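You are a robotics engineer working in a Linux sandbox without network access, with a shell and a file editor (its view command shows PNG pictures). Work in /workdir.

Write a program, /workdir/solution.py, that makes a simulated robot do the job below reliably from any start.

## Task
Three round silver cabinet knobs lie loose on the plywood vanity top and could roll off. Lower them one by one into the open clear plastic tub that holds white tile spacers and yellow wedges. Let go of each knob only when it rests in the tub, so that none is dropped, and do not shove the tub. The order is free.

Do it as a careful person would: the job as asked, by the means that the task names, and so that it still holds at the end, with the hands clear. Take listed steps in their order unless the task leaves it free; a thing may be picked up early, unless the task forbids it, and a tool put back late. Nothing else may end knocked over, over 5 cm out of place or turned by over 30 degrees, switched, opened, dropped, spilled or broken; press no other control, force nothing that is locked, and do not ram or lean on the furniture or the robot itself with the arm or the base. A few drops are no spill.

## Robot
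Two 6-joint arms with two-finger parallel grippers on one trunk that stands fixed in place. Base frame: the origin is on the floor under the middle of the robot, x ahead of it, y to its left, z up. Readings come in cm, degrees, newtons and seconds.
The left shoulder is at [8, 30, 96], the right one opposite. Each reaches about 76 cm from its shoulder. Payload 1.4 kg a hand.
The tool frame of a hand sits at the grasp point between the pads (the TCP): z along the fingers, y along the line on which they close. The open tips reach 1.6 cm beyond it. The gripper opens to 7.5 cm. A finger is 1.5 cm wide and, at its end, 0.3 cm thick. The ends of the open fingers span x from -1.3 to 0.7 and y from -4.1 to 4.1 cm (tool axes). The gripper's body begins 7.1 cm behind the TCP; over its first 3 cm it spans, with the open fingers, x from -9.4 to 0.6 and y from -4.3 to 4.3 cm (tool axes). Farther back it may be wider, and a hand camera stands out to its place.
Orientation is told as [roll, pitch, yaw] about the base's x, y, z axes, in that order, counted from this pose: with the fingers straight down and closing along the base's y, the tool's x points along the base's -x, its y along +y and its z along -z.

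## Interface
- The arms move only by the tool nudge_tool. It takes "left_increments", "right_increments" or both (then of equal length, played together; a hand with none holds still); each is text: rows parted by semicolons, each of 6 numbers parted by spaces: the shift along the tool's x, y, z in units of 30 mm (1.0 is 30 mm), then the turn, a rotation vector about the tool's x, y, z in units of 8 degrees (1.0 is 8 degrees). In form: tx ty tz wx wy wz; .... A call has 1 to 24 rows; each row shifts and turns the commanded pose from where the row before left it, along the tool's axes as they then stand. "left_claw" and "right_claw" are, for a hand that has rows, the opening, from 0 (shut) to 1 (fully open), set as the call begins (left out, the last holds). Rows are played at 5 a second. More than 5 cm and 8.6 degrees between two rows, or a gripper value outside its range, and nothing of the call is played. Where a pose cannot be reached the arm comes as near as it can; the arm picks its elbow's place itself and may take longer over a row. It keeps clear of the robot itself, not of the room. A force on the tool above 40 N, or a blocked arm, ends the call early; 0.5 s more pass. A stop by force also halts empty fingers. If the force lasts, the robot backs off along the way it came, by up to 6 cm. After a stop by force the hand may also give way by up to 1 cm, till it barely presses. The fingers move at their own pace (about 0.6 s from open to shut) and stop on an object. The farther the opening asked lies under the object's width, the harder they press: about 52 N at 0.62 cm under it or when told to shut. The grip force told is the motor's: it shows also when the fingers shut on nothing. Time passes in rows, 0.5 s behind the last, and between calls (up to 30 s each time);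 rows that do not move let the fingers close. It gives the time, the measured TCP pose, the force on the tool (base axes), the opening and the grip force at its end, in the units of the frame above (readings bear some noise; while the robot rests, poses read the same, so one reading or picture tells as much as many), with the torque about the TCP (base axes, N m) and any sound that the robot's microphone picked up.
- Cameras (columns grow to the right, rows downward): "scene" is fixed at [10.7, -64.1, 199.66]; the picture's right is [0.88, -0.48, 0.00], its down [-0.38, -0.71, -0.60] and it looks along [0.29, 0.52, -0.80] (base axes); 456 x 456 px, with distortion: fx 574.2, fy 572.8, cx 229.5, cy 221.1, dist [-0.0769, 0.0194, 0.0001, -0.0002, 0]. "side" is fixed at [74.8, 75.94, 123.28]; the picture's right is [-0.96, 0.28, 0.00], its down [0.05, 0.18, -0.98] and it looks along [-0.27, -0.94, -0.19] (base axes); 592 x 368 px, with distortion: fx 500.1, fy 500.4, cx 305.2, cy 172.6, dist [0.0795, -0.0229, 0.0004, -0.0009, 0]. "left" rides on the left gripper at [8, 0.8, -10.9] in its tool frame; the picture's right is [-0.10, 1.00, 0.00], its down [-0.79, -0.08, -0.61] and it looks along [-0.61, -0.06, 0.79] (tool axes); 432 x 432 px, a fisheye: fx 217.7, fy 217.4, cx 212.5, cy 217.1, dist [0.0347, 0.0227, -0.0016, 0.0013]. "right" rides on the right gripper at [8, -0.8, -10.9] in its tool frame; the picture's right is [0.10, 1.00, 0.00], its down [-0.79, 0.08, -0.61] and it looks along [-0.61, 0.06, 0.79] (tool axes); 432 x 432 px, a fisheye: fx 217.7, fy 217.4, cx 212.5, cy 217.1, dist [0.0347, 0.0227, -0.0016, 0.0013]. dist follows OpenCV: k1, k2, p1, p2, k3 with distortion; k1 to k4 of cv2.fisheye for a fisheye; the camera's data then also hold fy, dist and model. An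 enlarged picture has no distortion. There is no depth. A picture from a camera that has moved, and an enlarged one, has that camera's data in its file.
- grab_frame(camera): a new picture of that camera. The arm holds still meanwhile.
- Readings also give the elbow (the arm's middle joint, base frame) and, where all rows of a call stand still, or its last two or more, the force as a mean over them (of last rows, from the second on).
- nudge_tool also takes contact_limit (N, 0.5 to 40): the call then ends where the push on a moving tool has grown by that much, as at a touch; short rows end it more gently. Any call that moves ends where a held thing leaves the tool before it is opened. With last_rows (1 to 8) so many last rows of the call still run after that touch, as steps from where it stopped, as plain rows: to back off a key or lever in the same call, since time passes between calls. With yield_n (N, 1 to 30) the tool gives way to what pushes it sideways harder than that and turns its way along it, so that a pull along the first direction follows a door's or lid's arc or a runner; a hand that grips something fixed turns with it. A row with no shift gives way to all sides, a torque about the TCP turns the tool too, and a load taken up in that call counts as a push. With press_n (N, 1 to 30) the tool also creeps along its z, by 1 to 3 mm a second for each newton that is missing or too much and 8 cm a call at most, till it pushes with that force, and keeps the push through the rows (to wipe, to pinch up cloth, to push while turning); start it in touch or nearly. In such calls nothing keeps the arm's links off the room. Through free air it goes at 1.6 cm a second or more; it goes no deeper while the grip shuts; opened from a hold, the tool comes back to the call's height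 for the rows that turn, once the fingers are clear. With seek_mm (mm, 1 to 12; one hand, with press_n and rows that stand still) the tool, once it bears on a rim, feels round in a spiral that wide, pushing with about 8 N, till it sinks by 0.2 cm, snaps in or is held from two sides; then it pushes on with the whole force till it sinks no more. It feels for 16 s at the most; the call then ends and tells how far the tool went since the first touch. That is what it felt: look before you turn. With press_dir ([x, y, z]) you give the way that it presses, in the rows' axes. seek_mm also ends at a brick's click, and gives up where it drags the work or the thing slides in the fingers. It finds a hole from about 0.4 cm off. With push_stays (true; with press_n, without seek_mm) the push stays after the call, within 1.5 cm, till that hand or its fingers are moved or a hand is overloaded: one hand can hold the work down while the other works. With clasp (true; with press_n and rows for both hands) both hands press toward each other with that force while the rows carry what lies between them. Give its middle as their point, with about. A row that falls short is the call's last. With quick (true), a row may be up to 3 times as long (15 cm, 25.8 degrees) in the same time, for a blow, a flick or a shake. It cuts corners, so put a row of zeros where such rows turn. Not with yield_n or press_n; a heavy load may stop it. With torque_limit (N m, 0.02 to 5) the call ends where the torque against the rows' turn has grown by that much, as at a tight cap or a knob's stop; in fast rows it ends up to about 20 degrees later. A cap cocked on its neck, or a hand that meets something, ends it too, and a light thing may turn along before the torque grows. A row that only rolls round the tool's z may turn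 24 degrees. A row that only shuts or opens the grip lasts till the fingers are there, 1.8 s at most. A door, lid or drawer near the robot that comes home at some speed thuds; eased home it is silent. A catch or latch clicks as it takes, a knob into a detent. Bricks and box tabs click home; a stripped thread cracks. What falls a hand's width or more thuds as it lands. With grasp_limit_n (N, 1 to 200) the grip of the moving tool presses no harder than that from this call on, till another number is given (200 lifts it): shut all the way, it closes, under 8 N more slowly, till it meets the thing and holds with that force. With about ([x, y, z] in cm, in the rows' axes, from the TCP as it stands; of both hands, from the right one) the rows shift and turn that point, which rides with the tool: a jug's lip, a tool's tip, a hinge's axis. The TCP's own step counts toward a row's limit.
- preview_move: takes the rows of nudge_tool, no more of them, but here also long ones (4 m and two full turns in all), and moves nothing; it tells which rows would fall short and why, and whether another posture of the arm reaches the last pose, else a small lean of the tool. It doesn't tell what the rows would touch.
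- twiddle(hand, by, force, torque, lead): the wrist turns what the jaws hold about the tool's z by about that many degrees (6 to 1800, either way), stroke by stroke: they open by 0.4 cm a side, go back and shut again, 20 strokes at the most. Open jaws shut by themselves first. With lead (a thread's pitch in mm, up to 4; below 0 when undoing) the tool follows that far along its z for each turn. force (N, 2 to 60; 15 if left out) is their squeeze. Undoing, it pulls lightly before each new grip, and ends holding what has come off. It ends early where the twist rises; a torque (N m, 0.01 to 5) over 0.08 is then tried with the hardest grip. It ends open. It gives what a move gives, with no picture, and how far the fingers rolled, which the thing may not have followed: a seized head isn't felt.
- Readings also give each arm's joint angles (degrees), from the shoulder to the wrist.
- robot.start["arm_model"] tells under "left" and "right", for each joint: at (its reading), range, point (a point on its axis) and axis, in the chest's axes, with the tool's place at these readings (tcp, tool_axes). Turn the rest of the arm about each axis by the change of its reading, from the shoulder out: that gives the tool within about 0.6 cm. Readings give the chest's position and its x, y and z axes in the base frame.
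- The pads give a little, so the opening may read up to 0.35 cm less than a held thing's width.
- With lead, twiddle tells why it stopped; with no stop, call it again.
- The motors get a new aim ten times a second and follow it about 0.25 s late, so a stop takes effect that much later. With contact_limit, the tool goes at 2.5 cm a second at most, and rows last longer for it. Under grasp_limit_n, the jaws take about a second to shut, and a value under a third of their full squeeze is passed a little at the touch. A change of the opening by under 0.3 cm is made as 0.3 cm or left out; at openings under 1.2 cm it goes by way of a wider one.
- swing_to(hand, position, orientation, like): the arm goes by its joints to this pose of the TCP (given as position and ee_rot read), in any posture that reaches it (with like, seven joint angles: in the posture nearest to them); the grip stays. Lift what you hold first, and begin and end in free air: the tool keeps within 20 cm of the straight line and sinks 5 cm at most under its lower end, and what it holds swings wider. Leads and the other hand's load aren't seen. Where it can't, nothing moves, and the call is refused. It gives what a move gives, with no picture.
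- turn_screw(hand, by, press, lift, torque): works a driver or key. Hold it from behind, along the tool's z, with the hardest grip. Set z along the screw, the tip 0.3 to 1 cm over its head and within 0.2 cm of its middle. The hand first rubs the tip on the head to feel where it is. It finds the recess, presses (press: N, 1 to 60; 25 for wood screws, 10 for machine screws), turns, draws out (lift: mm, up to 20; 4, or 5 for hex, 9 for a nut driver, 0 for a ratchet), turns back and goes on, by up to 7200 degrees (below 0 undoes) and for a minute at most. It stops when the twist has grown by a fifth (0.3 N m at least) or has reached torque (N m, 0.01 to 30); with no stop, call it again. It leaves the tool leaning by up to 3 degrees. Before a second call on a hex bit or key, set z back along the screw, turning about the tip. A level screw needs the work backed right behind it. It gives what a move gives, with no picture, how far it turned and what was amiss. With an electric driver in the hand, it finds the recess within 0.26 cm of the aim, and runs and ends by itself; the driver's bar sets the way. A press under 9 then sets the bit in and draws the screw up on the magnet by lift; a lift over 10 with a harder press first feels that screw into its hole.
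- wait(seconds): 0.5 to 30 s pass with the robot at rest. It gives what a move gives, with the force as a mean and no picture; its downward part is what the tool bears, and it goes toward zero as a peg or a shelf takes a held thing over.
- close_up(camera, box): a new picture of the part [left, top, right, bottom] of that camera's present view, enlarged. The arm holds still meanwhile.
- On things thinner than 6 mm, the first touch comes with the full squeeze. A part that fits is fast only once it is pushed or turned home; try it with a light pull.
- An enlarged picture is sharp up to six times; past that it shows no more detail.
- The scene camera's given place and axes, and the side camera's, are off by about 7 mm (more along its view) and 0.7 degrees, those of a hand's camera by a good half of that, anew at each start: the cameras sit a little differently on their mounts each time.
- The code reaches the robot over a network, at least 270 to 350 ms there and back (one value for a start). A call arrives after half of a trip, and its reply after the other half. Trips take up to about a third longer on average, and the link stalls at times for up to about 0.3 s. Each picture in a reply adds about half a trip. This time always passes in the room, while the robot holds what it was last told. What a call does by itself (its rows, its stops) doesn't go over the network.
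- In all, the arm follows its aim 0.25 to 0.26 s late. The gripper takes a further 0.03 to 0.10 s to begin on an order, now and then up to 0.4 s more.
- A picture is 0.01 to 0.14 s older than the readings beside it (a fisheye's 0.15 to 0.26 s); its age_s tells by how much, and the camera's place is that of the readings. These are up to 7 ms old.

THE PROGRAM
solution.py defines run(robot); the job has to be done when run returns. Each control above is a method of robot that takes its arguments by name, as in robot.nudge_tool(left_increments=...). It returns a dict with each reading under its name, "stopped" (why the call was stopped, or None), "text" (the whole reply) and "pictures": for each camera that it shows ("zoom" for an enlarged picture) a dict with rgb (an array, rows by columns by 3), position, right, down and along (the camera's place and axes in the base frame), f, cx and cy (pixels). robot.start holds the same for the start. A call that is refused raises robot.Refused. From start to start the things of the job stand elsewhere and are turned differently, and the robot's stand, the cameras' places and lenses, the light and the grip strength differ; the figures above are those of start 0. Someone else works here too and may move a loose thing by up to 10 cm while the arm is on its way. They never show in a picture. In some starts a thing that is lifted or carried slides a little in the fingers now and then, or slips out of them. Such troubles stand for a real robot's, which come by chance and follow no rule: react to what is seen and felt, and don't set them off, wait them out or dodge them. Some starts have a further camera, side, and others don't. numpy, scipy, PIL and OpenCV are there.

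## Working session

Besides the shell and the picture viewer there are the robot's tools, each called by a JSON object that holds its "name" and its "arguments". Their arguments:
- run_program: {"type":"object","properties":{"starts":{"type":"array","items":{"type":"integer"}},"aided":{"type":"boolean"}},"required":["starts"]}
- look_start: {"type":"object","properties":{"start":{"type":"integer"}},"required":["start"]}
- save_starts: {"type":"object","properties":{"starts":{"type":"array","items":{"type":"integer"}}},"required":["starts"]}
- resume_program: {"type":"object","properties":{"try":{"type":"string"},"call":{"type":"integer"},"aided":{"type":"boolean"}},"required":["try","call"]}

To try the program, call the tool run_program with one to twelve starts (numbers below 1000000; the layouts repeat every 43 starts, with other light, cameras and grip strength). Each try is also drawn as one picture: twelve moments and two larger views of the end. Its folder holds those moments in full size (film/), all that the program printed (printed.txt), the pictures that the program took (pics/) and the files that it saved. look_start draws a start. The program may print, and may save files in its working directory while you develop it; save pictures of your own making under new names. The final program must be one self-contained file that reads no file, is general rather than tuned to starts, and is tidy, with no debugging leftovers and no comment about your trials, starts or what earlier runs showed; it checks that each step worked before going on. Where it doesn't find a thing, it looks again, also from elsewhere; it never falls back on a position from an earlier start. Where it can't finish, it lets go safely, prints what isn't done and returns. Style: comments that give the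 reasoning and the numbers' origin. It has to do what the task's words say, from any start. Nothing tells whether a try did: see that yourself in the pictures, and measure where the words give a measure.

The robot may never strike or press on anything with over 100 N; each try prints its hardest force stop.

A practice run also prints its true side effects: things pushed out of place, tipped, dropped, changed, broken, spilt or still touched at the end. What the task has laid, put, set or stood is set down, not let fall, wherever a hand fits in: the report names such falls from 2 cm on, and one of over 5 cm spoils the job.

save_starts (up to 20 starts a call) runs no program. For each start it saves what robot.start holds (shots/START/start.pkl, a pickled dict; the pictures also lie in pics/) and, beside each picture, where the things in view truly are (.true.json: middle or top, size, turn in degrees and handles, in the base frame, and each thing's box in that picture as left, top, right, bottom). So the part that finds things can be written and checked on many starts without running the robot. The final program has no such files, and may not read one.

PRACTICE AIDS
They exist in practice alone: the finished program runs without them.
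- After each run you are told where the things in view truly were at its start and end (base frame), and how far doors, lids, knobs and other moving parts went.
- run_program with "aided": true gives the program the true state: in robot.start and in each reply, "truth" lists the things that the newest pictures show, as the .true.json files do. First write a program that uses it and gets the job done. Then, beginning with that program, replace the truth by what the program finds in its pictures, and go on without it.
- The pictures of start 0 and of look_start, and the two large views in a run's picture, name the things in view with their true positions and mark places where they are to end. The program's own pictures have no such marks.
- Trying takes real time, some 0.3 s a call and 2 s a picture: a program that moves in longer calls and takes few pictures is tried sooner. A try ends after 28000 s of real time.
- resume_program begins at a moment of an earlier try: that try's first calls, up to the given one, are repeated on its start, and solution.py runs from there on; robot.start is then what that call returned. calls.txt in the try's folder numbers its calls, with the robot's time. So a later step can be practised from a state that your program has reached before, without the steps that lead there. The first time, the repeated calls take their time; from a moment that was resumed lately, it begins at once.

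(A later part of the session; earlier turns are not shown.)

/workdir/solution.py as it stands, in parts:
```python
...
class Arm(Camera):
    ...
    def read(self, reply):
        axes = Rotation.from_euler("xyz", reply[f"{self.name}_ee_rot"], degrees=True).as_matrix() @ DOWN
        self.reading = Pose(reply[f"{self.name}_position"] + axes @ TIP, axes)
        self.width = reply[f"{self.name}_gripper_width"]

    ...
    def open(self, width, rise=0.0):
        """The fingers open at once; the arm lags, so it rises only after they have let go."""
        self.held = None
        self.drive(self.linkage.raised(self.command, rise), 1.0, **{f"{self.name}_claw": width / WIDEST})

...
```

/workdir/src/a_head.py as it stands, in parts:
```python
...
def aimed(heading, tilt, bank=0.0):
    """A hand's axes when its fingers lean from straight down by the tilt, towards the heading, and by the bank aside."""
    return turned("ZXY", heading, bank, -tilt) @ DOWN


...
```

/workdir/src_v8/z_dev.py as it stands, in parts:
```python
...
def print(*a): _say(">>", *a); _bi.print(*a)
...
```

```bash
cd /workdir && sed -n 860,1290p solution.py
```

```text
    def settle(self, point, tolerance):
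        """The soft joints stop short of the command, so lead it on until the hand is at the point."""
        for _ in range(5):
            error = point - self.hand.at
            # More than 2.5 cm of lead is no longer friction and sag: something is in the way.
            if np.linalg.norm(error) < tolerance or np.linalg.norm(self.lead + 0.8 * error) > 2.5:
                break
            self.shift(0.8 * error)

    def open(self, width, rise=0.0):
        """The fingers open at once; the arm lags, so it rises only after they have let go."""
        self.held = None
        self.drive(self.linkage.raised(self.command, rise), 1.0, **{f"{self.name}_claw": width / WIDEST})

    def shut(self, force):
        self.play(np.zeros((3, 6)), grasp_limit_n=force, **{f"{self.name}_claw": 0.0})

    def take(self, shot):
        """A picture is up to 0.26 s older than its camera's place, so it counts only once the arm rests."""
        for _ in range(4):
            picture, before = shot(), self.reading
            self.reading = View(picture).pose @ self.told_mount.inverse()
            if np.linalg.norm(self.reading.at - before.at) < 0.15:
                break
        return View(picture, self.hand @ self.mount)

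    def whole_view(self):
        return View(self.lens, self.hand @ self.mount)

    def find_fingers(self):
        """Measure the camera's place against the open fingertips; it is told up to 2 cm wrong."""
        shape = FingerShape(self.close_up(self.hand.place(FingerShape.middle), 5.5))
        fingers = shape.search([self.hand], 1.4, np.arange(0.88, 1.13, 0.02))[0]
        fingers, quality = shape.fit(fingers, (0.15, 0.1, 0.08), shift=1, tilt=0.01, turn=0.01)
        if quality < 0.4:  # 0.6 with all edges in sight, 0.15 by chance
            return False
        self.mount = fingers.inverse() @ shape.view.pose
        return True

    def learn(self, seen, expected=None):
        """Correct the hand's pose by a thing that rests on the vanity, and give the thing's own pose.

        The thing's height tells the hand's. If it stands, its slant tells the hand's slant. If it is
        expected at a place, the difference is put down to the hand, as far as that is in doubt; but
        a much greater one means that the thing has been moved."""
        if stands(seen):
            upright = spun(0.8 * np.cross(seen.axes[:, 2], UP))  # a part of it is the fit's own noise
            seen = seen.turned_about(self.hand.at, upright)
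            self.twist = self.reading.axes.T @ upright @ self.hand.axes
        thing = resting(seen)
        change = UP * (thing.at - seen.at)
        if expected is not None:
            aside = (expected.place(KNOB_MIDDLE) - thing.place(KNOB_MIDDLE)) * [1, 1, 0]
            if np.linalg.norm(aside) < self.doubt + 1:
                aside = limited(aside, self.doubt)
                thing, change, self.doubt = thing.moved(aside), change + aside, 0.0
        self.offset = self.offset + change
        return thing


# ---------------------------------------------------------------------------------------- planning

PICK_OPENING = 4.6  # 0.7 cm to spare on either side of a knob's head
PICK_HOVER = 6.0  # from this high the hand camera sees a knob well, and the fingers clear it by 3.5 cm
PICK_TILT = 40  # about what it takes to reach into the tub, so that the knob lands nearly level
RELEASE_OPENING = 3.8  # no wider, to keep off the tub's walls and the other knobs
RIM_HOVER = 3.0  # a knob crosses the tub's rim so high: the stretched arm sags by up to 1.4 cm
DIP = 3.0  # while it is drawn back, the joints' friction and lag let a hand sink so far below its line
KNOB_SPACING = 3.7  # between knobs in the tub: a head's width and a finger
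BERTH = 2.7  # so far from the tub's lip and the box a knob can be lifted with a centimetre to spare
ROOMY = 2.5  # more clearance than this is worth nothing more
TIGHT = 0.1  # and less than this is no way to go
STROKE = 3.0  # a pushed knob stays on the pad for so long

Stance = namedtuple("Stance", "opening pose")
Task = namedtuple("Task", "arm knob stance taker")  # with a taker, the arm only slides the knob to where that gets it
Plan = namedtuple("Plan", "hand hover score way strokes", defaults=(None, 0))


class Room:
    """What the hands have to keep clear of. The cloth and the mask are too low and far back to matter."""

    def __init__(self):
        self.tub = self.box = None
        self.loose = []  # knobs on the vanity
        self.stowed = []  # knobs in the tub, in its frame

    def inside_tub(self, points):
        """How far the points lie within the rim, seen from above."""
        if self.tub is None:
            return np.full(np.shape(points)[:-1], -np.inf)
        return -rounded_rectangle(self.tub.local(points)[..., :2], TUB_HALF, TUB_CORNER)

    def off_tub(self, points):
        return -self.inside_tub(points) - TUB_LIP

    def off_box(self, points):
        return rounded_rectangle(self.box.local(points)[..., :2], BOX_HALF, 0.5)

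    def berth(self, point):
        """The shift that takes a point beside the tub or the box to where a hand can go straight up."""
        if self.tub is None or self.inside_tub(point) > 0:
            return np.zeros(3)
        return way_out(self.off_tub, point, BERTH) + way_out(self.off_box, point, BERTH)

    def around(self, knob):
        """The room as it is taken to be when that knob is fetched.

        A knob that touches a wall leaves the fingers next to no room, and the errors of measurement
        would often leave none. So walls count as at least half a centimetre off the knob."""
        room, middle = copy.copy(self), knob.place(KNOB_WAIST)
        room.loose = [other for other in self.loose if other is not knob]
        wanted = KNOB_WIDTH / 2 + 0.5
        overhang = TUB_LIP - TUB_WALL + TUB_DRAFT * (TUB_HEIGHT - 1)
        room.tub = self.tub.moved(-way_out(self.off_tub, middle, wanted - overhang))
        room.box = self.box.moved(-way_out(self.off_box, middle, wanted))
        return room

    def clearance(self, arm, hands, shape):
        """For each pose, the smallest gap between the arm and anything else."""
        points, radii = arm.balls(hands, shape)
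        height = points[..., 2] - TOP
        inside = self.inside_tub(points) - TUB_DRAFT * np.maximum(TUB_HEIGHT - height, 0)
        thickness = np.interp(TUB_HEIGHT - height - radii, [1, 2.5], [TUB_LIP, TUB_WALL])
        # Down among the spacers the tub is solid.
        off_wall = np.maximum(np.where(height < SPACER_TOP / 2, -np.inf, inside), -inside - thickness)
        gaps = np.where(radii > 0, height, np.inf)  # the fingers are meant to come down to the top
        for aside, top in ((off_wall, TUB_HEIGHT), (self.off_box(points), BOX_HEIGHT)):
            gaps = np.minimum(gaps, np.hypot(np.maximum(aside, 0), np.maximum(height - top, 0)))
        # Brushing a knob does less harm than touching the tub or the box, so 1.2 cm less will do.
        for knob in self.loose + [self.tub @ knob for knob in self.stowed]:
            gaps = np.minimum(gaps, np.linalg.norm(points - knob.place(KNOB_MIDDLE), axis=-1) - KNOB_RADIUS + 1.2)
        return np.min(gaps - radii, axis=1)


def rate_descents(arm, room, hands, lift, shape, aside=0.0):
    """For each pose a hover above it, and the worth of the clearance on the way down; -inf if there is none."""
    hovers = arm.linkage.raised(hands, lift).moved(aside)
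    usable = arm.reaches(hands) & arm.reaches(hovers)
    gaps = np.where(usable, ROOMY, -np.inf)
    for share in (0, 0.3, 0.65, 1):
        usable &= gaps > TIGHT
        if usable.any():
            on_the_way = hands[usable].towards(hovers[usable], share)
            gaps[usable] = np.minimum(gaps[usable], room.clearance(arm, on_the_way, shape))
    # The hand's place is known to about 0.4 cm, so the first 0.7 cm of clearance count double.
    return hovers, np.where(gaps > TIGHT, np.minimum(gaps, 2 * gaps - 0.7), -np.inf)


def endwise(knob, axes=SQUARE):
    """Whether hands with these axes close more along the knob's axis than across it."""
    return np.abs(axes[..., 1] @ knob.axes[:, 2]) > 0.66


def grip_point(knob, axes=SQUARE):
    """Where the pads take a knob: across its rim, or by its two flat ends. Anywhere else it tapers, and slips."""
    return np.where(endwise(knob, axes)[..., None], knob.place(KNOB_WAIST), knob.place(KNOB_RIM))


def grip_pose(knob, axes):
    """The hand with the knob between its pads. The tips go down to the vanity, or 1 cm under the grip.

    Seen from the side a finger ends in a square corner; the knob goes to the middle of its width."""
    point = grip_point(knob, axes)
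    depth = np.minimum(point[..., 2:] - TOP, 1.0)
    ahead = np.clip(depth / np.tan(2 * np.arccos(-axes[..., 2:, 2])), -0.3, 0.3)
    return Pose(point - depth * UP - ahead * heading_of(axes), axes)


def rake_pose(knob, axes):
    """The hand with its nearly shut fingers just beyond a standing knob's neck, like a fork.

    Narrow and high up, they need 0.6 cm less room on either side than for a grip. A banked fork goes
    lower, or its upper finger would catch the knob by the top and tip it."""
    return Pose(knob.at + (1.3 - 0.6 * np.abs(axes[..., 2:, 1])) * UP + 1.4 * heading_of(axes), axes)


GRIP = Stance(PICK_OPENING, grip_pose)
RAKE = Stance(2.0, rake_pose)


def plan_pick(arm, room, knob):
    """The best way for the arm to come down on a knob."""
    turn, tilt = combinations(np.arange(-90, 91, 7.5), np.arange(10, 56, 2.5))
    hands = grip_pose(knob, aimed(bearing(knob.at - arm.linkage.base) + turn, tilt))
    aside = room.berth(knob.place(KNOB_WAIST))
    hovers, gaps = rate_descents(arm, room.around(knob), hands, PICK_HOVER, hand_balls(PICK_OPENING), aside)
    # Closing askew on a lying knob would spin it away.
    across = np.abs(hands.axes[:, :, 1] @ knob.axes[:, 2])
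    along = np.abs(np.cross(hands.axes[:, :, 1], UP) @ knob.axes[:, 2])
    scores = gaps - 0.005 * np.abs(turn) - 0.015 * np.abs(tilt - PICK_TILT) - 6 * np.minimum(across, along) ** 2
    best = scores.argmax()
    return Plan(hands[best], hovers[best], scores[best])


def plan_lookout(arm, room, hover, backs):
    """A pose at one of these distances behind the hover, where the doubt in the hand's place can do no harm."""
    back, lift, turn = combinations(backs, [0, 3, 6], [0, -40, 40])
    away = turned("Z", turn) @ -heading_of(hover.axes)
    poses = Pose(hover.at + back[:, None] * away + np.outer(lift, UP), np.tile(hover.axes, (len(back), 1, 1)))
    gaps = room.clearance(arm, poses, hand_balls(arm.width, arm.held))
    enough = np.minimum(gaps, max(arm.doubt, ARM_DOUBT) + 0.7)
    return poses[np.argmax(np.where(arm.reaches(poses), enough, -np.inf))]


def plan_slide(arm, room, knob, stance, taker):
    """How the arm can slide a knob along the vanity to where the taker gets it.

    It rakes the knob back out of a tight spot, or pushes it over to the other arm with the flat of a finger."""
    if stance is RAKE:  # it needs no level grip, so the hand's wide body may bank away from a wall
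        direction, turn_step, banks, shape = [-1, 0, 0], 2.5, np.arange(-20, 21, 5), hand_balls(stance.opening)
    else:  # the knob lies against one finger, so the hand is half a centimetre off centre
        direction, turn_step, banks = [0, np.sign(taker.linkage.base[1]), 0], 15, [0]
        shape = hand_balls(stance.opening + 1)
    rest = room.around(knob)
    # The front edge is not seen, but the box stands back from it, so its middle marks safe ground.
    nearest = min(knob.at[0] - 1, room.box.at[0] - 2)
    best = Plan(None, None, -np.inf)
    tilt, bank = combinations(np.arange(15, 56, 2.5), banks)
    costs = 0.005 * np.abs(tilt - PICK_TILT) + 0.015 * np.abs(bank)
    for heading in sorted(np.arange(-60, 61, turn_step), key=abs):
        way, axes = turned("Z", heading) @ direction, aimed(heading, tilt, bank)
        hands = stance.pose(knob, axes)
        hovers, gaps = rate_descents(arm, rest, hands, PICK_HOVER, shape, room.berth(knob.place(KNOB_WAIST)))
        for strokes in range(1, 7):
            shift, bound = strokes * STROKE * way, np.max(gaps - costs) - 0.1 * strokes
            if knob.at[0] + shift[0] < nearest or bound <= best.score:
                break
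            gaps = np.minimum(gaps, rate_descents(arm, rest, hands.moved(shift), PICK_HOVER, shape)[1])
            # The knob may stop a centimetre short.
            scores = np.minimum(gaps - costs, plan_pick(taker, rest, knob.moved(shift - way)).score) - 0.1 * strokes
            if scores.max() > best.score:
                chosen = np.argmax(gaps - costs)
                best = Plan(hands[chosen], hovers[chosen], scores.max(), way, strokes)
    return best


def plan_task(room, task):
    arm, knob, stance, taker = task
    return plan_pick(arm, room, knob) if taker is None else plan_slide(arm, room, knob, stance, taker)


def support_height(spots):
    """How high a knob first touches at spots in the tub's frame: on the highest point under its head."""
    under = turned("Z", np.arange(0, 360, 30)) @ [KNOB_WIDTH / 2, 0, 0]
    return fill_height(spots[..., None, :] + under).max(axis=-1)


def unsteadiness(spots):
    """How much a knob would upset the loose wedges, as a cost in cm of clearance.

    Neighbours slope opposite ways, so the steps between them grow towards the ends. Over a thin end
    a knob pries the neighbours apart. On a thick end it stands flat, if it keeps off the edge; but
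    that of the second wedge has spacers under one side only, and would roll over."""
    wedges = Pose.stack(wedge_poses())
    nearest = np.abs(spots[:, 1:2] - wedges.at[:, 1]).argmin(axis=1)
    along, across, _ = np.einsum("ni,nij->jn", spots - wedges.at[nearest], wedges.axes[nearest])
    return 0.35 * along**2 * ((along < 0) | (np.abs(across) > 0.5) | (nearest == 1))


# Spots on the wedges where a knob may be set down, in the tub's frame.
SPOTS = np.stack(combinations(np.arange(-3.75, 3.8, 0.75), np.arange(-4.8, 4.9, 0.8), [0.0]), axis=-1)
SPOTS[:, 2] = support_height(SPOTS)


def plan_drops(arm, room, held, spots):
    """For each of the spots, the best way to set down a knob that is held so."""
    turn, tilt = combinations(np.arange(-50, 51, 10), np.arange(25, 68, 1.5))
    axes = aimed(bearing(room.tub.at - arm.linkage.base) + turn, tilt)
    knobs = Pose(np.zeros((len(axes), 3)), axes) @ held
    undersides = np.c_[knobs.place(KNOB_MIDDLE)[:, :2], lowest_point(knobs)]
    places = room.tub.place(spots)[:, None] - undersides
    hands = Pose(places.reshape(-1, 3), np.tile(axes, (len(spots), 1, 1)))
    lift = np.repeat(TUB_HEIGHT + RIM_HOVER - spots[:, 2], len(axes))
    hovers, gaps = rate_descents(arm, room, hands, lift, hand_balls(RELEASE_OPENING, held))
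    # A knob that lands on an edge sinks flat when it is let go: the less of that, the better.
    slant = np.abs(np.degrees(np.arccos(np.clip(knobs.axes[:, 2, 2, None], -1, 1))) - KNOB_SLANTS).min(axis=1)
    # The last 1.5 cm of the arm's reach are the least steady.
    gaps -= 0.2 * np.clip(1.5 - arm.linkage.solve(arm.as_read(hands))[1], 0, 1)
    scores = gaps.reshape(len(spots), -1) - 0.003 * np.abs(turn) - 0.015 * slant - unsteadiness(spots)[:, None]
    for knob in room.stowed:
        scores -= crowding(spots, knob.place(KNOB_MIDDLE))[:, None]
    best = np.arange(len(spots)) * len(axes) + scores.argmax(axis=1)
    return Plan(hands[best], hovers[best], scores.max(axis=1))


def crowding(one, other):
    return 1.5 * np.maximum(KNOB_SPACING - np.linalg.norm((one - other)[..., :2], axis=-1), 0)


def allot(ratings):
    """One of the SPOTS for each knob, given how each rates them, such that the worst off does best."""
    choices = combinations(*[np.argsort(-rating)[:60] for rating in ratings])
    scores = np.array([np.maximum(rating[spots], -9) for rating, spots in zip(ratings, choices)])
    worth = scores.min(axis=0) + 0.3 * scores.mean(axis=0)
    for one, other in itertools.combinations(choices, 2):
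        worth -= crowding(SPOTS[one], SPOTS[other])
    return [spots[worth.argmax()] for spots in choices]


def plan_route(arm, room, goal):
    """Straight legs from the hand to the goal, by way of the gate or of poses above and behind the two."""
    start, shape = arm.hand, hand_balls(arm.width, arm.held)
    ends = Pose.stack([start, goal])
    lift, back, side, end = combinations([0, 2, 5, 9, 15], [0, 5, 10, 16, 22], [-6, 0, 6], [0, 1])
    outward = unit((ends.at - arm.linkage.base) * [1, 1, 0])[end]
    lift = lift + ends.at[:, 2].max() - ends.at[end, 2]
    shifts = np.outer(lift, UP) - back[:, None] * outward + side[:, None] * np.cross(UP, outward)
    behind = Pose.stack([arm.gate, *ends[end].moved(shifts)])
    # Lifting by the shoulder alone takes no more reach than the end itself, however little that has to spare.
    lift, end = combinations([3, 6, 9, 12, 16, 22], [0, 1])
    above = arm.linkage.raised(ends[end], lift)
    vias = Pose.stack([*behind[arm.reaches(behind)], *above[arm.reaches(above, -1)]])
    usable = room.clearance(arm, vias, shape) > 1
    if arm.held is not None:  # a knob is not carried out over the floor
        usable &= vias.at[:, 0] > ends.at[:, 0].min() - 1
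    nodes = Pose.stack([start, goal, *vias[usable]])
    wanted = 1.5 + max(arm.doubt, ARM_DOUBT)
    least = min(0.3, room.clearance(arm, ends, shape).min() - 0.1)
    spare = min(0.0, arm.linkage.solve(arm.as_read(ends))[1].min()) - 0.2

    def surcharge(one, other):
        leg = nodes[one].line_to(nodes[other], 1.0, 4)
        gaps = room.clearance(arm, leg, shape)
        if gaps.min() < least or not arm.reaches(leg, spare)[1:].all():
            return np.inf
        stretch = np.linalg.norm((leg.at - arm.linkage.base)[:, :2], axis=1)
        sunk = leg.moved(-np.outer(np.clip(stretch[0] - stretch, 0, DIP), UP))
        return 2 * np.sum(np.maximum(wanted - np.minimum(gaps, room.clearance(arm, sunk, shape)), 0) ** 2)

    # Legs are costed by length and turn first, and for clearance only once the best route uses them.
    costs = 3 + np.linalg.norm(nodes.at[:, None] - nodes.at, axis=-1) + 0.1 * nodes[:, None].angle_to(nodes)
    checked = set()
    while True:
        totals, following = dijkstra(costs, indices=1, return_predecessors=True)
        if not np.isfinite(totals[0]):
            raise Setback(f"the {arm.name} arm has no clear way")
        route = [0]
        while route[-1] != 1:
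            route.append(following[route[-1]])
        fresh = set(zip(route, route[1:])) - checked
        if not fresh:
            return nodes[route[1:]]
        for one, other in fresh:
            costs[other, one] += surcharge(one, other)
        checked |= fresh


# ---------------------------------------------------------------------------------------- the job

KNOB_MATCH = 0.3  # a knob scores 0.4 to 0.65, the edges of other things up to 0.25
TUB_MATCH = 0.25  # the wedges score 0.4 to 0.7, a fit that is off by one of them up to 0.25
CREEP = 0.16  # three times the hand's scatter fore and aft; a touch of under 1 N slides it so far ahead
STALL = 1.6  # friction alone holds the hand up to 1 cm above its command
ROUNDS = 18  # three knobs, a slide for each, and room for setbacks


def apart(one, other):
    return np.linalg.norm((one.place(KNOB_MIDDLE) - other.place(KNOB_MIDDLE))[:2])


def count_near(knob, others, distance):
    return sum(apart(knob, other) < distance for other in others)


def best_of(ratings):
    return np.max(list(ratings.values()), axis=0)


def on_pads(knob, slack=0.0):
    """Whether a knob, given in the hand's frame, lies where the pads take it, or within the slack of that.

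    A standing knob's rim is only 0.4 cm up, where the pads' corners are 0.5 cm wide."""
    x, y, z = grip_point(knob)
    return x < slack - 0.13 and z < slack + 0.03 and x > z - 1.0 and abs(y) < 0.45


def right_width(knob, width):
    """Closed on that knob, the fingers read up to 0.35 cm too little; on its taper, still less."""
    return (KNOB_PROFILE[-1, 1] if endwise(knob) else KNOB_WIDTH) - 0.45 < width < KNOB_WIDTH + 0.25


class Job:
    def __init__(self, robot):
        self.scene = Camera(robot, "scene")
        self.arms = [Arm(robot, name) for name in ("left", "right")]
        self.room = Room()
        self.hidden = []  # the loose knobs that only a hand camera has seen
        self.visits = []  # the knobs that an arm has gone for, where they stood then
        self.misses = []  # those of them that it did not find there
        self.origin = None  # a pose above where the knob in hand was taken from

    @property
    def missing(self):
        return max(KNOB_COUNT - len(self.room.stowed) - len(self.room.loose), 0)

    def run(self):
        for _ in range(ROUNDS):
            try:
                if self.room.box is None:
                    self.park()
                self.survey()
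                task = self.choose()
                if task is None:
                    break
                self.visits.append(copy.copy(task.knob))
                plan = self.approach(task)
                if task.taker is None:
                    self.pick(task.arm, task.knob, plan)
                    self.stow(task.arm)
                elif task.stance is RAKE:
                    self.rake(task.arm, task.knob, plan)
                else:
                    self.push(task.arm, task.knob, plan)
            except Setback as setback:
                print(f"Setback: {setback}.")
            finally:
                for arm in self.arms:
                    self.withdraw(arm)
        self.report()

    def report(self):
        print(f"{len(self.room.stowed)} of {KNOB_COUNT} knobs were set down in the tub.")
        for knob in self.room.loose:
            print(f"Not done: a knob is still on the vanity, at x {knob.at[0]:.0f}, y {knob.at[1]:.0f}.")
        if self.room.tub is None:
            print("Not done: the tub was not found.")
        elif self.missing:
            print("Not done: a knob is neither set down nor on the vanity. If it slipped, it may lie in the tub.")

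    # Moving
```

```bash
cd /workdir && sed -n 1290,1742p solution.py
```

```text
    # Moving

    def park(self):
        for arm in self.arms:
            measured = arm.find_fingers()
            # The hands start just in front of the vanity's edge and below it, so they rise first.
            for via in (arm.hand.moved(UP * (arm.gate.at - arm.hand.at)), arm.gate, arm.home):
                arm.move(via, step=3)
            if not measured:
                arm.find_fingers()

    def travel(self, arm, goal):
        for via in plan_route(arm, self.room, goal):
            arm.doubt = max(arm.doubt, min(ARM_DOUBT, arm.doubt + 0.1 * np.linalg.norm(via.at - arm.hand.at)))
            arm.move(via, step=3 if arm.held is None else 2)
            arm.settle(via.at, 0.8)

    def rise(self, arm, height):
        """Up, and away from a wall next to them, until the fingers and their load are so high over the vanity."""
        bottom = arm.hand.at[2] if arm.held is None else min(arm.hand.at[2], lowest_point(arm.hand @ arm.held))
        if bottom < TOP + height - 0.5:
            goal = arm.linkage.raised(arm.hand, TOP + height - bottom).moved(self.room.berth(arm.hand.at))
            arm.move(goal)
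            arm.settle(goal.at, 0.8)

    def get_clear(self, arm):
        in_tub = self.room.inside_tub(arm.hand.at) > -2.5 and arm.hand.at[2] > TOP + 1
        self.rise(arm, TUB_HEIGHT + RIM_HOVER if in_tub else PICK_HOVER)

    def go_back(self, arm):
        """Carry the held knob to above where it came from."""
        if np.linalg.norm((arm.hand.at - self.origin.at)[:2]) > 3:
            self.get_clear(arm)
            self.travel(arm, self.origin)

    def withdraw(self, arm):
        """Take the arm home. A knob that it still holds is first put down where it came from, or else right below."""
        for may_carry in (True, True, False):
            try:
                if arm.held is not None and may_carry:
                    self.go_back(arm)
                if arm.held is not None:
                    self.set_back(arm)
                if self.room.box is not None and np.linalg.norm(arm.hand.at - arm.home.at) > 6:
                    self.get_clear(arm)
                    self.travel(arm, arm.home)
                return
            except Setback as setback:
                print(f"Setback: {setback}.")

    # Finding things from afar

    def survey(self):
        """Find the box, the tub and the loose knobs; with the hand cameras what the scene camera lacks."""
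        view = self.scene.look()
        rough, _ = find_box(view)
        box, quality = find_box(self.scene.close_up(rough.at + BOX_HEIGHT * UP, 14))
        if self.room.box is None or quality > 0.5:  # 0.7 to 0.9 with the whole lid in sight
            self.room.box = box
        self.find_tub(self.scene, view)
        earlier, self.room.loose = self.room.loose, []
        self.find_knobs(self.scene, view)
        # A knob that the scene camera doesn't show stays on the list until a hand finds it gone.
        self.hidden = [knob for knob in earlier if not count_near(knob, self.room.loose, 4.5)][: self.missing]
        self.room.loose += self.hidden
        for outwards, arm in itertools.product((-25, 10), self.arms):
            if self.room.tub is not None and not self.missing:
                return
            self.look_around(arm, outwards)

    def look_around(self, arm, outwards):
        """From high above the front edge, with the fingers out of its way, a hand camera sees all the top."""
        try:
            self.travel(arm, arm.outstretched(outwards, 36, 27, 46))
            view = arm.look()
            if self.room.tub is None:
                self.find_tub(arm, view)
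            self.hidden += self.find_knobs(arm, view)
        except Setback as setback:
            print(f"Setback: {setback}.")
        self.withdraw(arm)

    def find_tub(self, camera, view):
        known = self.room.tub
        guesses = guess_tub(view, known)
        if not guesses:
            return False
        near = camera.close_up(guesses[0].place(TubShape.middle), 11)
        tub, quality = match_tub(near, guesses, self.room.stowed, tilt=0.7)
        tub = on_vanity(near, tub, TubShape.middle)
        # Knobs shift and hide the wedges, so the first sight holds unless the tub has clearly been moved.
        if known is None or not tub_stayed(view, known) or (quality > 0.4 and tub.angle_to(known) > 12):
            self.room.tub = tub
        return True

    def find_knobs(self, camera, view):
        """Check knob-like blobs in close-ups until no knob is missing; gives the new ones."""
        found = []
        guesses = [guess for guess in knob_candidates(view) if self.room.inside_tub(guess.at) < 0]
        for rank, guess in enumerate(guesses):
            # Even with all knobs in the tub, the likeliest blob is checked.
            if rank and not self.missing:
                break
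            # A knob that has rolled up to the tub mirrors it and merges with it, so it ranks and scores lower.
            beside_tub = self.room.off_tub(guess.at) < BERTH
            if rank >= 10 and not beside_tub:
                continue
            near = camera.close_up(guess.place(KNOB_MIDDLE), 7)
            if camera is self.scene:
                knob, quality = match_knob(near, attitudes(guess), 1.2)
                knob = on_vanity(near, knob, KNOB_MIDDLE)
            else:  # the hand's slant is in doubt, so the knob's size tells the range better
                knob, quality = match_knob(near, attitudes(guess), 1.2, (0.88, 1.0, 1.12))
                knob = resting(knob)
            matches = quality > KNOB_MATCH + (-0.03 if beside_tub else 0.03)
            known = count_near(knob, self.room.loose, 2.5 if camera is self.scene else 5)
            refuted = count_near(knob, self.misses, 1.5) >= 2
            if matches and not known and not refuted and not self.shows_in_tub(near, knob):
                self.room.loose.append(knob)
                found.append(knob)
        return found

    def shows_in_tub(self, view, knob):
        """A knob in the tub stands higher, so when it is taken to rest on the vanity it may come out behind the tub."""
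        stowed = [self.room.tub @ other for other in self.room.stowed]
        point = knob.place(KNOB_WAIST)
        return self.room.inside_tub(point) > 0 or in_line(view.pose.at, point, stowed)

    # Deciding

    def options(self):
        """For each loose knob that can be got at: the tasks that may serve, with their ratings of the spots."""
        model = Pose.standing(0, 0)
        held = grip_pose(model, aimed(0, PICK_TILT)).inverse() @ model
        drops = {arm: plan_drops(arm, self.room, held, SPOTS).score for arm in self.arms}

        def rating(score, taker):
            # Near a knob the hand knows the box and the tub only through the scene camera: 0.4 cm less well.
            return np.minimum(score - 0.4, drops[taker]) + 0.1 * (score - ROOMY)

        for knob in self.room.loose:
            picks = {arm: plan_pick(arm, self.room, knob).score for arm in self.arms}
            ratings = {Task(arm, knob, GRIP, None): rating(picks[arm], arm) for arm in self.arms}
            if best_of(ratings).max() < 0.6:
                for arm, stance, taker in itertools.product(self.arms, (GRIP, RAKE), self.arms):
                    if picks[taker] < 1 and (stands(knob) if stance is RAKE else arm is not taker):
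                        task = Task(arm, knob, stance, taker)
                        ratings[task] = rating(plan_task(self.room, task).score, taker) - 0.2
            if np.isfinite(best_of(ratings).max()):
                yield ratings

    def choose(self):
        """The next task, if there is one."""
        options = list(self.options())[:KNOB_COUNT] if self.room.tub is not None and self.room.loose else []
        if not options:
            return None
        choices = []
        for ratings, spot in zip(options, allot([best_of(ratings) for ratings in options])):
            task = max(ratings, key=lambda task: (ratings[task][spot], ratings[task].max()))
            # A knob that gave trouble waits, and far spots come first, so that no hand reaches over a knob.
            tries = count_near(task.knob, self.visits, 2)
            reach = np.linalg.norm(self.room.tub.place(SPOTS[spot]) - task.arm.linkage.base)
            choices.append((task, (-tries, task.taker is not None, reach)))
        return max(choices, key=by_score)[0]

    # Taking a knob

    def match_near(self, arm, knob, reach):
        view = arm.close_up(knob.place(KNOB_MIDDLE), 2.2 + reach)
        seen, quality = match_knob(view, [knob], reach, 1 + np.linspace(-0.12, 0.12, 5))
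        if quality < KNOB_MATCH + 0.05:
            # It may have rolled or toppled. Among so many guesses, chance matches score a little higher.
            other, score = match_knob(view, attitudes(knob), reach, (0.92, 1.0, 1.08))
            seen, quality = max((seen, quality), (other, score - 0.05), key=by_score)
        if quality < KNOB_MATCH:
            self.miss(arm, knob)
        return seen

    def miss(self, arm, knob):
        arm.doubt = SCENE_DOUBT  # the hand may as well be out of place as the knob
        self.room.loose.remove(knob)
        self.misses.append(self.visits[-1])
        raise Setback("the knob is not where it was")

    def sight_knob(self, arm, knob, reach):
        """Look at a knob on the vanity, and correct its pose and the hand's height and slant."""
        seen = self.match_near(arm, knob, reach)
        if self.room.inside_tub(seen.place(KNOB_WAIST)) > 1 + arm.doubt:  # it shows through the wall
            self.miss(arm, knob)
        found = arm.learn(seen)
        knob.at, knob.axes = found.at, found.axes

    def align_with_scene(self, arm, knob):
        """Find the hand's error by a knob that the scene camera has placed, or by the tub if that is near."""
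        by_tub = self.room.off_tub(knob.at) < BERTH + 1 and self.sight_tub(arm)
        if knob in self.hidden:
            return
        seen = self.match_near(arm, knob, arm.doubt + 2 * by_tub + 1)
        nearest = min(self.room.loose, key=lambda other: apart(other, seen))
        if by_tub:
            # Seen flat through the wall, the wedges' range is a centimetre in doubt: the smaller gap holds.
            if self.room.off_tub(seen.place(KNOB_WAIST)) < self.room.off_tub(nearest.place(KNOB_WAIST)):
                return
            arm.doubt = ARM_DOUBT
        if apart(nearest, seen) > 2 and count_near(knob, self.visits, 1) == 1:
            # So great an error may as well be a knob that has been moved since.
            if match_knob(self.scene.close_up(nearest.place(KNOB_MIDDLE), 7), [nearest], 0.5)[1] < KNOB_MATCH:
                raise Setback("the knob may have been moved")
        arm.learn(seen, nearest)
        for other in self.arms:
            if other.doubt == SCENE_DOUBT:
                other.offset, other.doubt = arm.offset * [1, 1, 0], 2.5

    def plan(self, task):
        plan = plan_task(self.room, task)
        if not np.isfinite(plan.score):
            raise Setback("the knob is out of this arm's reach after all")
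        return plan

    def approach(self, task):
        """Bring the fingers to just above the knob, and give the plan as it stands then."""
        arm, knob, stance, _ = task
        arm.open(stance.opening)
        hover = self.plan(task).hover
        lookout = plan_lookout(arm, self.room, hover, (0, 3, 6, 9))
        if not np.allclose(lookout.at, hover.at):
            self.travel(arm, lookout)
            self.align_with_scene(arm, knob)
        for attempt in range(3):
            plan = self.plan(task)
            if attempt and np.linalg.norm(plan.hover.at - arm.hand.at) < 3 and plan.hover.angle_to(arm.hand) < 10:
                break
            self.travel(arm, plan.hover)
            if attempt == 0:
                self.align_with_scene(arm, knob)
            self.sight_knob(arm, knob, arm.doubt + 2.5)
        # At half the height the tips are still above the knob, and its place is seen to a millimetre.
        self.hover_over(arm, knob, stance.pose(knob, plan.hand.axes).towards(plan.hover, 0.5))
        return plan

    def hover_over(self, arm, knob, goal):
        arm.move(goal)
        arm.settle(np.r_[goal.at[:2], arm.hand.at[2]], 0.25)
        self.sight_knob(arm, knob, 1.2)

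    def straddle(self, arm, knob, axes):
        """Set the fingertips down beside the knob. They don't slide on the vanity, so they aim from above it."""
        for _ in range(4):
            self.hover_over(arm, knob, arm.linkage.raised(grip_pose(knob, axes), 1.2))
            goal = grip_pose(knob, axes)
            arm.move(goal)
            arm.settle(goal.at, 0.22)
            self.sight_knob(arm, knob, 1.0)
            if on_pads(arm.hand.inverse() @ knob):
                return
        raise Setback("the fingers did not get round the knob")

    def push(self, arm, knob, plan):
        for _ in range(plan.strokes):
            self.straddle(arm, knob, plan.hand.axes)
            arm.settle(arm.hand.at + 0.25 * UP, 0.15)  # or the fingertips would stick on the vanity
            touch = arm.hand.at + (PICK_OPENING - KNOB_WIDTH) / 2 * plan.way
            goal = touch + STROKE * plan.way
            arm.shift(goal - arm.hand.at)
            arm.settle(goal, 0.5)
            knob.at = knob.at + max((arm.hand.at - touch) @ plan.way, 0) * plan.way
            self.sight_knob(arm, knob, 1.8)
        arm.move(grip_pose(knob, plan.hand.axes))

    def rake(self, arm, knob, plan):
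        """Draw a knob back along the vanity with the fingers as a fork. They don't close on it."""
        self.hover_over(arm, knob, arm.linkage.raised(rake_pose(knob, plan.hand.axes), 1.2))
        hooked = rake_pose(knob, plan.hand.axes)
        arm.move(hooked)
        arm.settle(hooked.at, 0.25)
        # The hand sinks as it is drawn back, so it goes by half strokes and is set right after each.
        for half in range(1, 2 * plan.strokes + 1):
            before, goal = arm.hand.at, hooked.at + half * STROKE / 2 * plan.way
            arm.shift(goal - before)
            arm.settle(goal, 0.3)
            knob.at = knob.at + (arm.hand.at - before) * [1, 1, 0]
            self.sight_knob(arm, knob, 1.8)
        arm.open(RAKE.opening + 1)  # or the knob might stay wedged in the fork

    def sight_held(self, arm):
        """Measure how the knob sits in the fingers; it may have slid, swung square to the pads, or rolled."""
        knob, closing = arm.hand @ arm.held, arm.hand.axes[:, 1]
        likely = [np.zeros(3)]
        if endwise(arm.held):
            likely.append(np.cross(knob.axes[:, 2], closing) * np.sign(knob.axes[:, 2] @ closing))
        # Its rings look alike, so a roll (by 0.3 radians here) is believed only where nothing else matches.
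        rolls = [0.3 * side * axis for axis in (closing, np.cross(closing, UP)) for side in (1, -1)]
        view = arm.close_up(knob.place(KNOB_MIDDLE), 3.2)
        # The fingers hide part of the outline, so less of a match will do where the knob is likely to be.
        for turns, least in ((likely, 0.8 * KNOB_MATCH), (rolls, 1.1 * KNOB_MATCH)):
            guesses = [knob.turned_about(grip_point(knob, arm.hand.axes), spun(turn)) for turn in turns]
            seen, quality = match_knob(view, guesses, 0.8, (0.95, 1.0, 1.05))
            held = arm.hand.inverse() @ seen
            if quality > least and abs(grip_point(held)[1]) < 0.3:
                arm.held = held
                return

    def pick(self, arm, knob, plan):
        self.straddle(arm, knob, plan.hand.axes)
        arm.shut(SOFT_GRIP)
        # The pads give 0.05 cm more under the firm grip. More than that, and a low rim is creeping off them.
        least = arm.width - 0.09 if stands(knob) else 0

        def holds(held):
            return arm.width > least and right_width(held, arm.width)

        if holds(arm.hand.inverse() @ knob):
            arm.shut(FIRM_GRIP)
        if not holds(arm.hand.inverse() @ knob):
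            arm.open(PICK_OPENING)
            raise Setback("the fingers did not close squarely on the knob")
        arm.held = arm.hand.inverse() @ knob
        self.origin = arm.linkage.raised(arm.hand, 5).moved(self.room.berth(arm.hand.at))
        self.room.loose.remove(knob)
        self.rise(arm, 2)
        self.sight_held(arm)
        if not holds(arm.held) or not on_pads(arm.held, 0.15):
            raise Setback("the grip was too poor to carry the knob")

    # Setting it down

    def descend(self, arm, floor):
        """Lower the held knob until it bears on something, and tell its height over the floor then.

        The force readings are too coarse to feel a touch, and the stretched arm wavers up and down by
        half a centimetre. But fore and aft it is steady, until a touch bends the soft wrist."""
        ahead = heading_of(arm.hand.axes)
        leads = []
        while True:
            gap = lowest_point(arm.hand @ arm.held) - floor
            leads.append(arm.lead)
            bend = np.median(leads, axis=0) - arm.lead
            if gap < -2:  # deeper than the spacers give
                return np.inf
            # Where no touch is expected yet it takes a clearer sign, and where one is overdue a fainter one.
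            if bend @ ahead > CREEP * np.interp(gap, [-0.2, 0.6], [0.4, 1.6]) or arm.lead[2] < -STALL:
                if bend[2] > 0.25:  # take off the pressure that has built up, but not so much that the knob lifts
                    arm.shift((bend[2] - 0.1) * UP)
                return gap
            arm.shift(-np.clip(gap / 3, 0.2, 1.0) * UP)

    def set_back(self, arm):
        """Put the held knob down on the vanity, straight below."""
        self.descend(arm, TOP)
        self.room.loose.append(resting(arm.hand @ arm.held))
        arm.open(PICK_OPENING)

    def sight_tub(self, arm):
        """Correct the hand's pose by the wedges, if they are seen well enough where they are expected."""
        slant = 1.5 + arm.doubt  # the hand's slant is off by about a degree more for each cm of doubt
        seen, quality = match_tub(arm.look(), [self.room.tub], self.room.stowed, slant)
        reach = max(arm.doubt, ARM_DOUBT) + 1.2  # the last sight may have been that much off too
        error = np.linalg.norm(seen.at - self.room.tub.at)
        likely = error < reach and seen.angle_to(resting(seen)) < 2.5 * slant
        # Wedges that a knob has pushed apart still match a little, so a larger correction needs a better match.
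        if quality < TUB_MATCH + 0.04 * error or not likely:
            return False
        arm.doubt = reach
        self.room.tub = arm.learn(seen, self.room.tub)
        return True

    def choose_spot(self, arm, barred):
        rating = plan_drops(arm, self.room, arm.held, SPOTS).score
        for spot in barred:
            rating = rating - 0.15 * crowding(SPOTS, spot)
        others = [best_of(ratings) for ratings in self.options()]
        if others:  # a knob that is set down near the arm would be in the way of the later ones
            reach = np.linalg.norm(self.room.tub.place(SPOTS) - arm.linkage.base, axis=1)
            rating = rating + 0.03 * (reach - reach.mean())
        if not np.isfinite(rating.max()):
            raise Setback("no spot in the tub is in reach")
        return SPOTS[allot([rating] + others[: KNOB_COUNT - 1])[0]]

    def plan_drop(self, arm, spot):
        """The best way to set the held knob down at the spot or next to it, and the height of its support."""
        near = SPOTS[np.linalg.norm((SPOTS - spot)[:, :2], axis=1) < 1.1]
        plans = plan_drops(arm, self.room, arm.held, near)
        best = np.argmax(plans.score - 0.8 * np.linalg.norm(near - spot, axis=1))
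        if not np.isfinite(plans.score[best]):
            raise Setback("the spot in the tub is out of reach after all")
        return plans.hand[best], plans.hover[best], TOP + near[best][2]

    def look_into_tub(self, arm, spot):
        """Right above the tub the camera looks past the wedges, so the hand first looks from short of it."""
        _, hover, _ = self.plan_drop(arm, spot)
        self.travel(arm, plan_lookout(arm, self.room, hover, (8, 6, 4, 0)))
        self.sight_held(arm)
        return self.sight_tub(arm)

    def lower_into_tub(self, arm, spot, tolerance):
        for attempt in range(3):
            goal, hover, floor = self.plan_drop(arm, spot)
            if attempt and np.linalg.norm(hover.at - arm.hand.at) < 1.5 and hover.angle_to(arm.hand) < 12:
                break
            self.travel(arm, hover)
            self.sight_tub(arm)
        for share in (0.9, 0.6, 0.35):
            via = goal.towards(hover, share)
            arm.move(via, step=0.7)
            arm.settle(np.r_[via.at[:2], arm.hand.at[2]], 0.25)
            if share < 0.9:
                self.sight_tub(arm)
        self.sight_held(arm)
        if self.descend(arm, floor) > tolerance:
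            raise Setback("the knob did not come to rest on the wedges")

    def stow(self, arm):
        barred = []
        # The touch comes within 0.4 cm of the expected height, unless the wedges have been shifted.
        for tolerance in (0.4, 0.55, 0.7, 0.85):
            try:
                barred.append(self.choose_spot(arm, barred))
                if self.look_into_tub(arm, barred[-1]):
                    barred[-1] = self.choose_spot(arm, barred[:-1])  # the hand's error is known better now
                elif len(barred) == 1 and not tub_stayed(self.scene.look(), self.room.tub):
                    raise Setback("the tub is not seen where it was")
                self.lower_into_tub(arm, barred[-1], tolerance)
                break
            except Setback as setback:
                if arm.held is None:
                    raise
                print(f"Setback: {setback}.")
            # Back where the knob came from, the arm is out of the cameras' way.
            self.go_back(arm)
            tub = self.room.tub
            if not self.find_tub(self.scene, self.scene.look()):
                self.find_tub(arm, arm.look())
            if self.room.tub is not tub:
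                barred = []
        else:
            raise Setback("the knob could not be set down in the tub")
        knob = arm.hand @ arm.held
        self.room.stowed.append(self.room.tub.inverse() @ knob)
        arm.open(RELEASE_OPENING, rise=0.8)  # or the empty fingers would sink on, and lever up a wedge
        self.get_clear(arm)
        self.sight_stowed(arm, knob)

    def sight_stowed(self, arm, knob):
        """See where the knob just released has settled, so that the next ones keep off it."""
        level = UP * (lowest_point(knob) - TOP)
        guesses = [guess.moved(level) for guess in attitudes(knob)]
        seen, quality = match_knob(arm.close_up(knob.place(KNOB_MIDDLE), 4), guesses, 1.2, (0.95, 1.0, 1.05))
        if quality > KNOB_MATCH and apart(seen, knob) < 2.5:
            self.room.stowed[-1] = self.room.tub.inverse() @ seen


def run(robot):
    Job(robot).run()
```

```bash
cd /workdir && python - <<'E'
p='src/a_head.py'
s=open(p).read()
old='''"""A hand's axes when its fingers lean from straight down by the tilt, towards the heading, and by the bank aside."""'''
new='''"""A hand's axes when its fingers lean from straight down: by the tilt to the heading, by the bank aside."""'''
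assert old in s
open(p,'w').write(s.replace(old,new))
E
./mk.sh final; awk 'length>120 {print FILENAME": "FNR": "length}' solution.py; python - <<'E'
import ast,re
src=open('/workdir/solution.py').read()
t=ast.parse(src)
names=[]
for n in ast.walk(t):
    if isinstance(n,(ast.FunctionDef,ast.ClassDef)): names.append(n.name)
for n in t.body:
    if isinstance(n,ast.Assign):
        for x in n.targets:
            if isinstance(x,ast.Name): names.append(x.id)
    if isinstance(n,(ast.Import,ast.ImportFrom)):
        for a in n.names: names.append((a.asname or a.name).split('.')[0])
print([n for n in set(names) if len(re.findall(r'\b'+n+r'\b',src))<2])
E
rm -rf src_v9; cp -r src src_v9; cp solution.py final_v9.py; python -c "print([(s,s%43) for s in range(1000,1050)])"
```

```text
1742 ../solution.py
['__matmul__', '__getitem__', '__len__']
[(1000, 11), (1001, 12), (1002, 13), (1003, 14), (1004, 15), (1005, 16), (1006, 17), (1007, 18), (1008, 19), (1009, 20), (1010, 21), (1011, 22), (1012, 23), (1013, 24), (1014, 25), (1015, 26), (1016, 27), (1017, 28), (1018, 29), (1019, 30), (1020, 31), (1021, 32), (1022, 33), (1023, 34), (1024, 35), (1025, 36), (1026, 37), (1027, 38), (1028, 39), (1029, 40), (1030, 41), (1031, 42), (1032, 0), (1033, 1), (1034, 2), (1035, 3), (1036, 4), (1037, 5), (1038, 6), (1039, 7), (1040, 8), (1041, 9), (1042, 10), (1043, 11), (1044, 12), (1045, 13), (1046, 14), (1047, 15), (1048, 16), (1049, 17)]
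```

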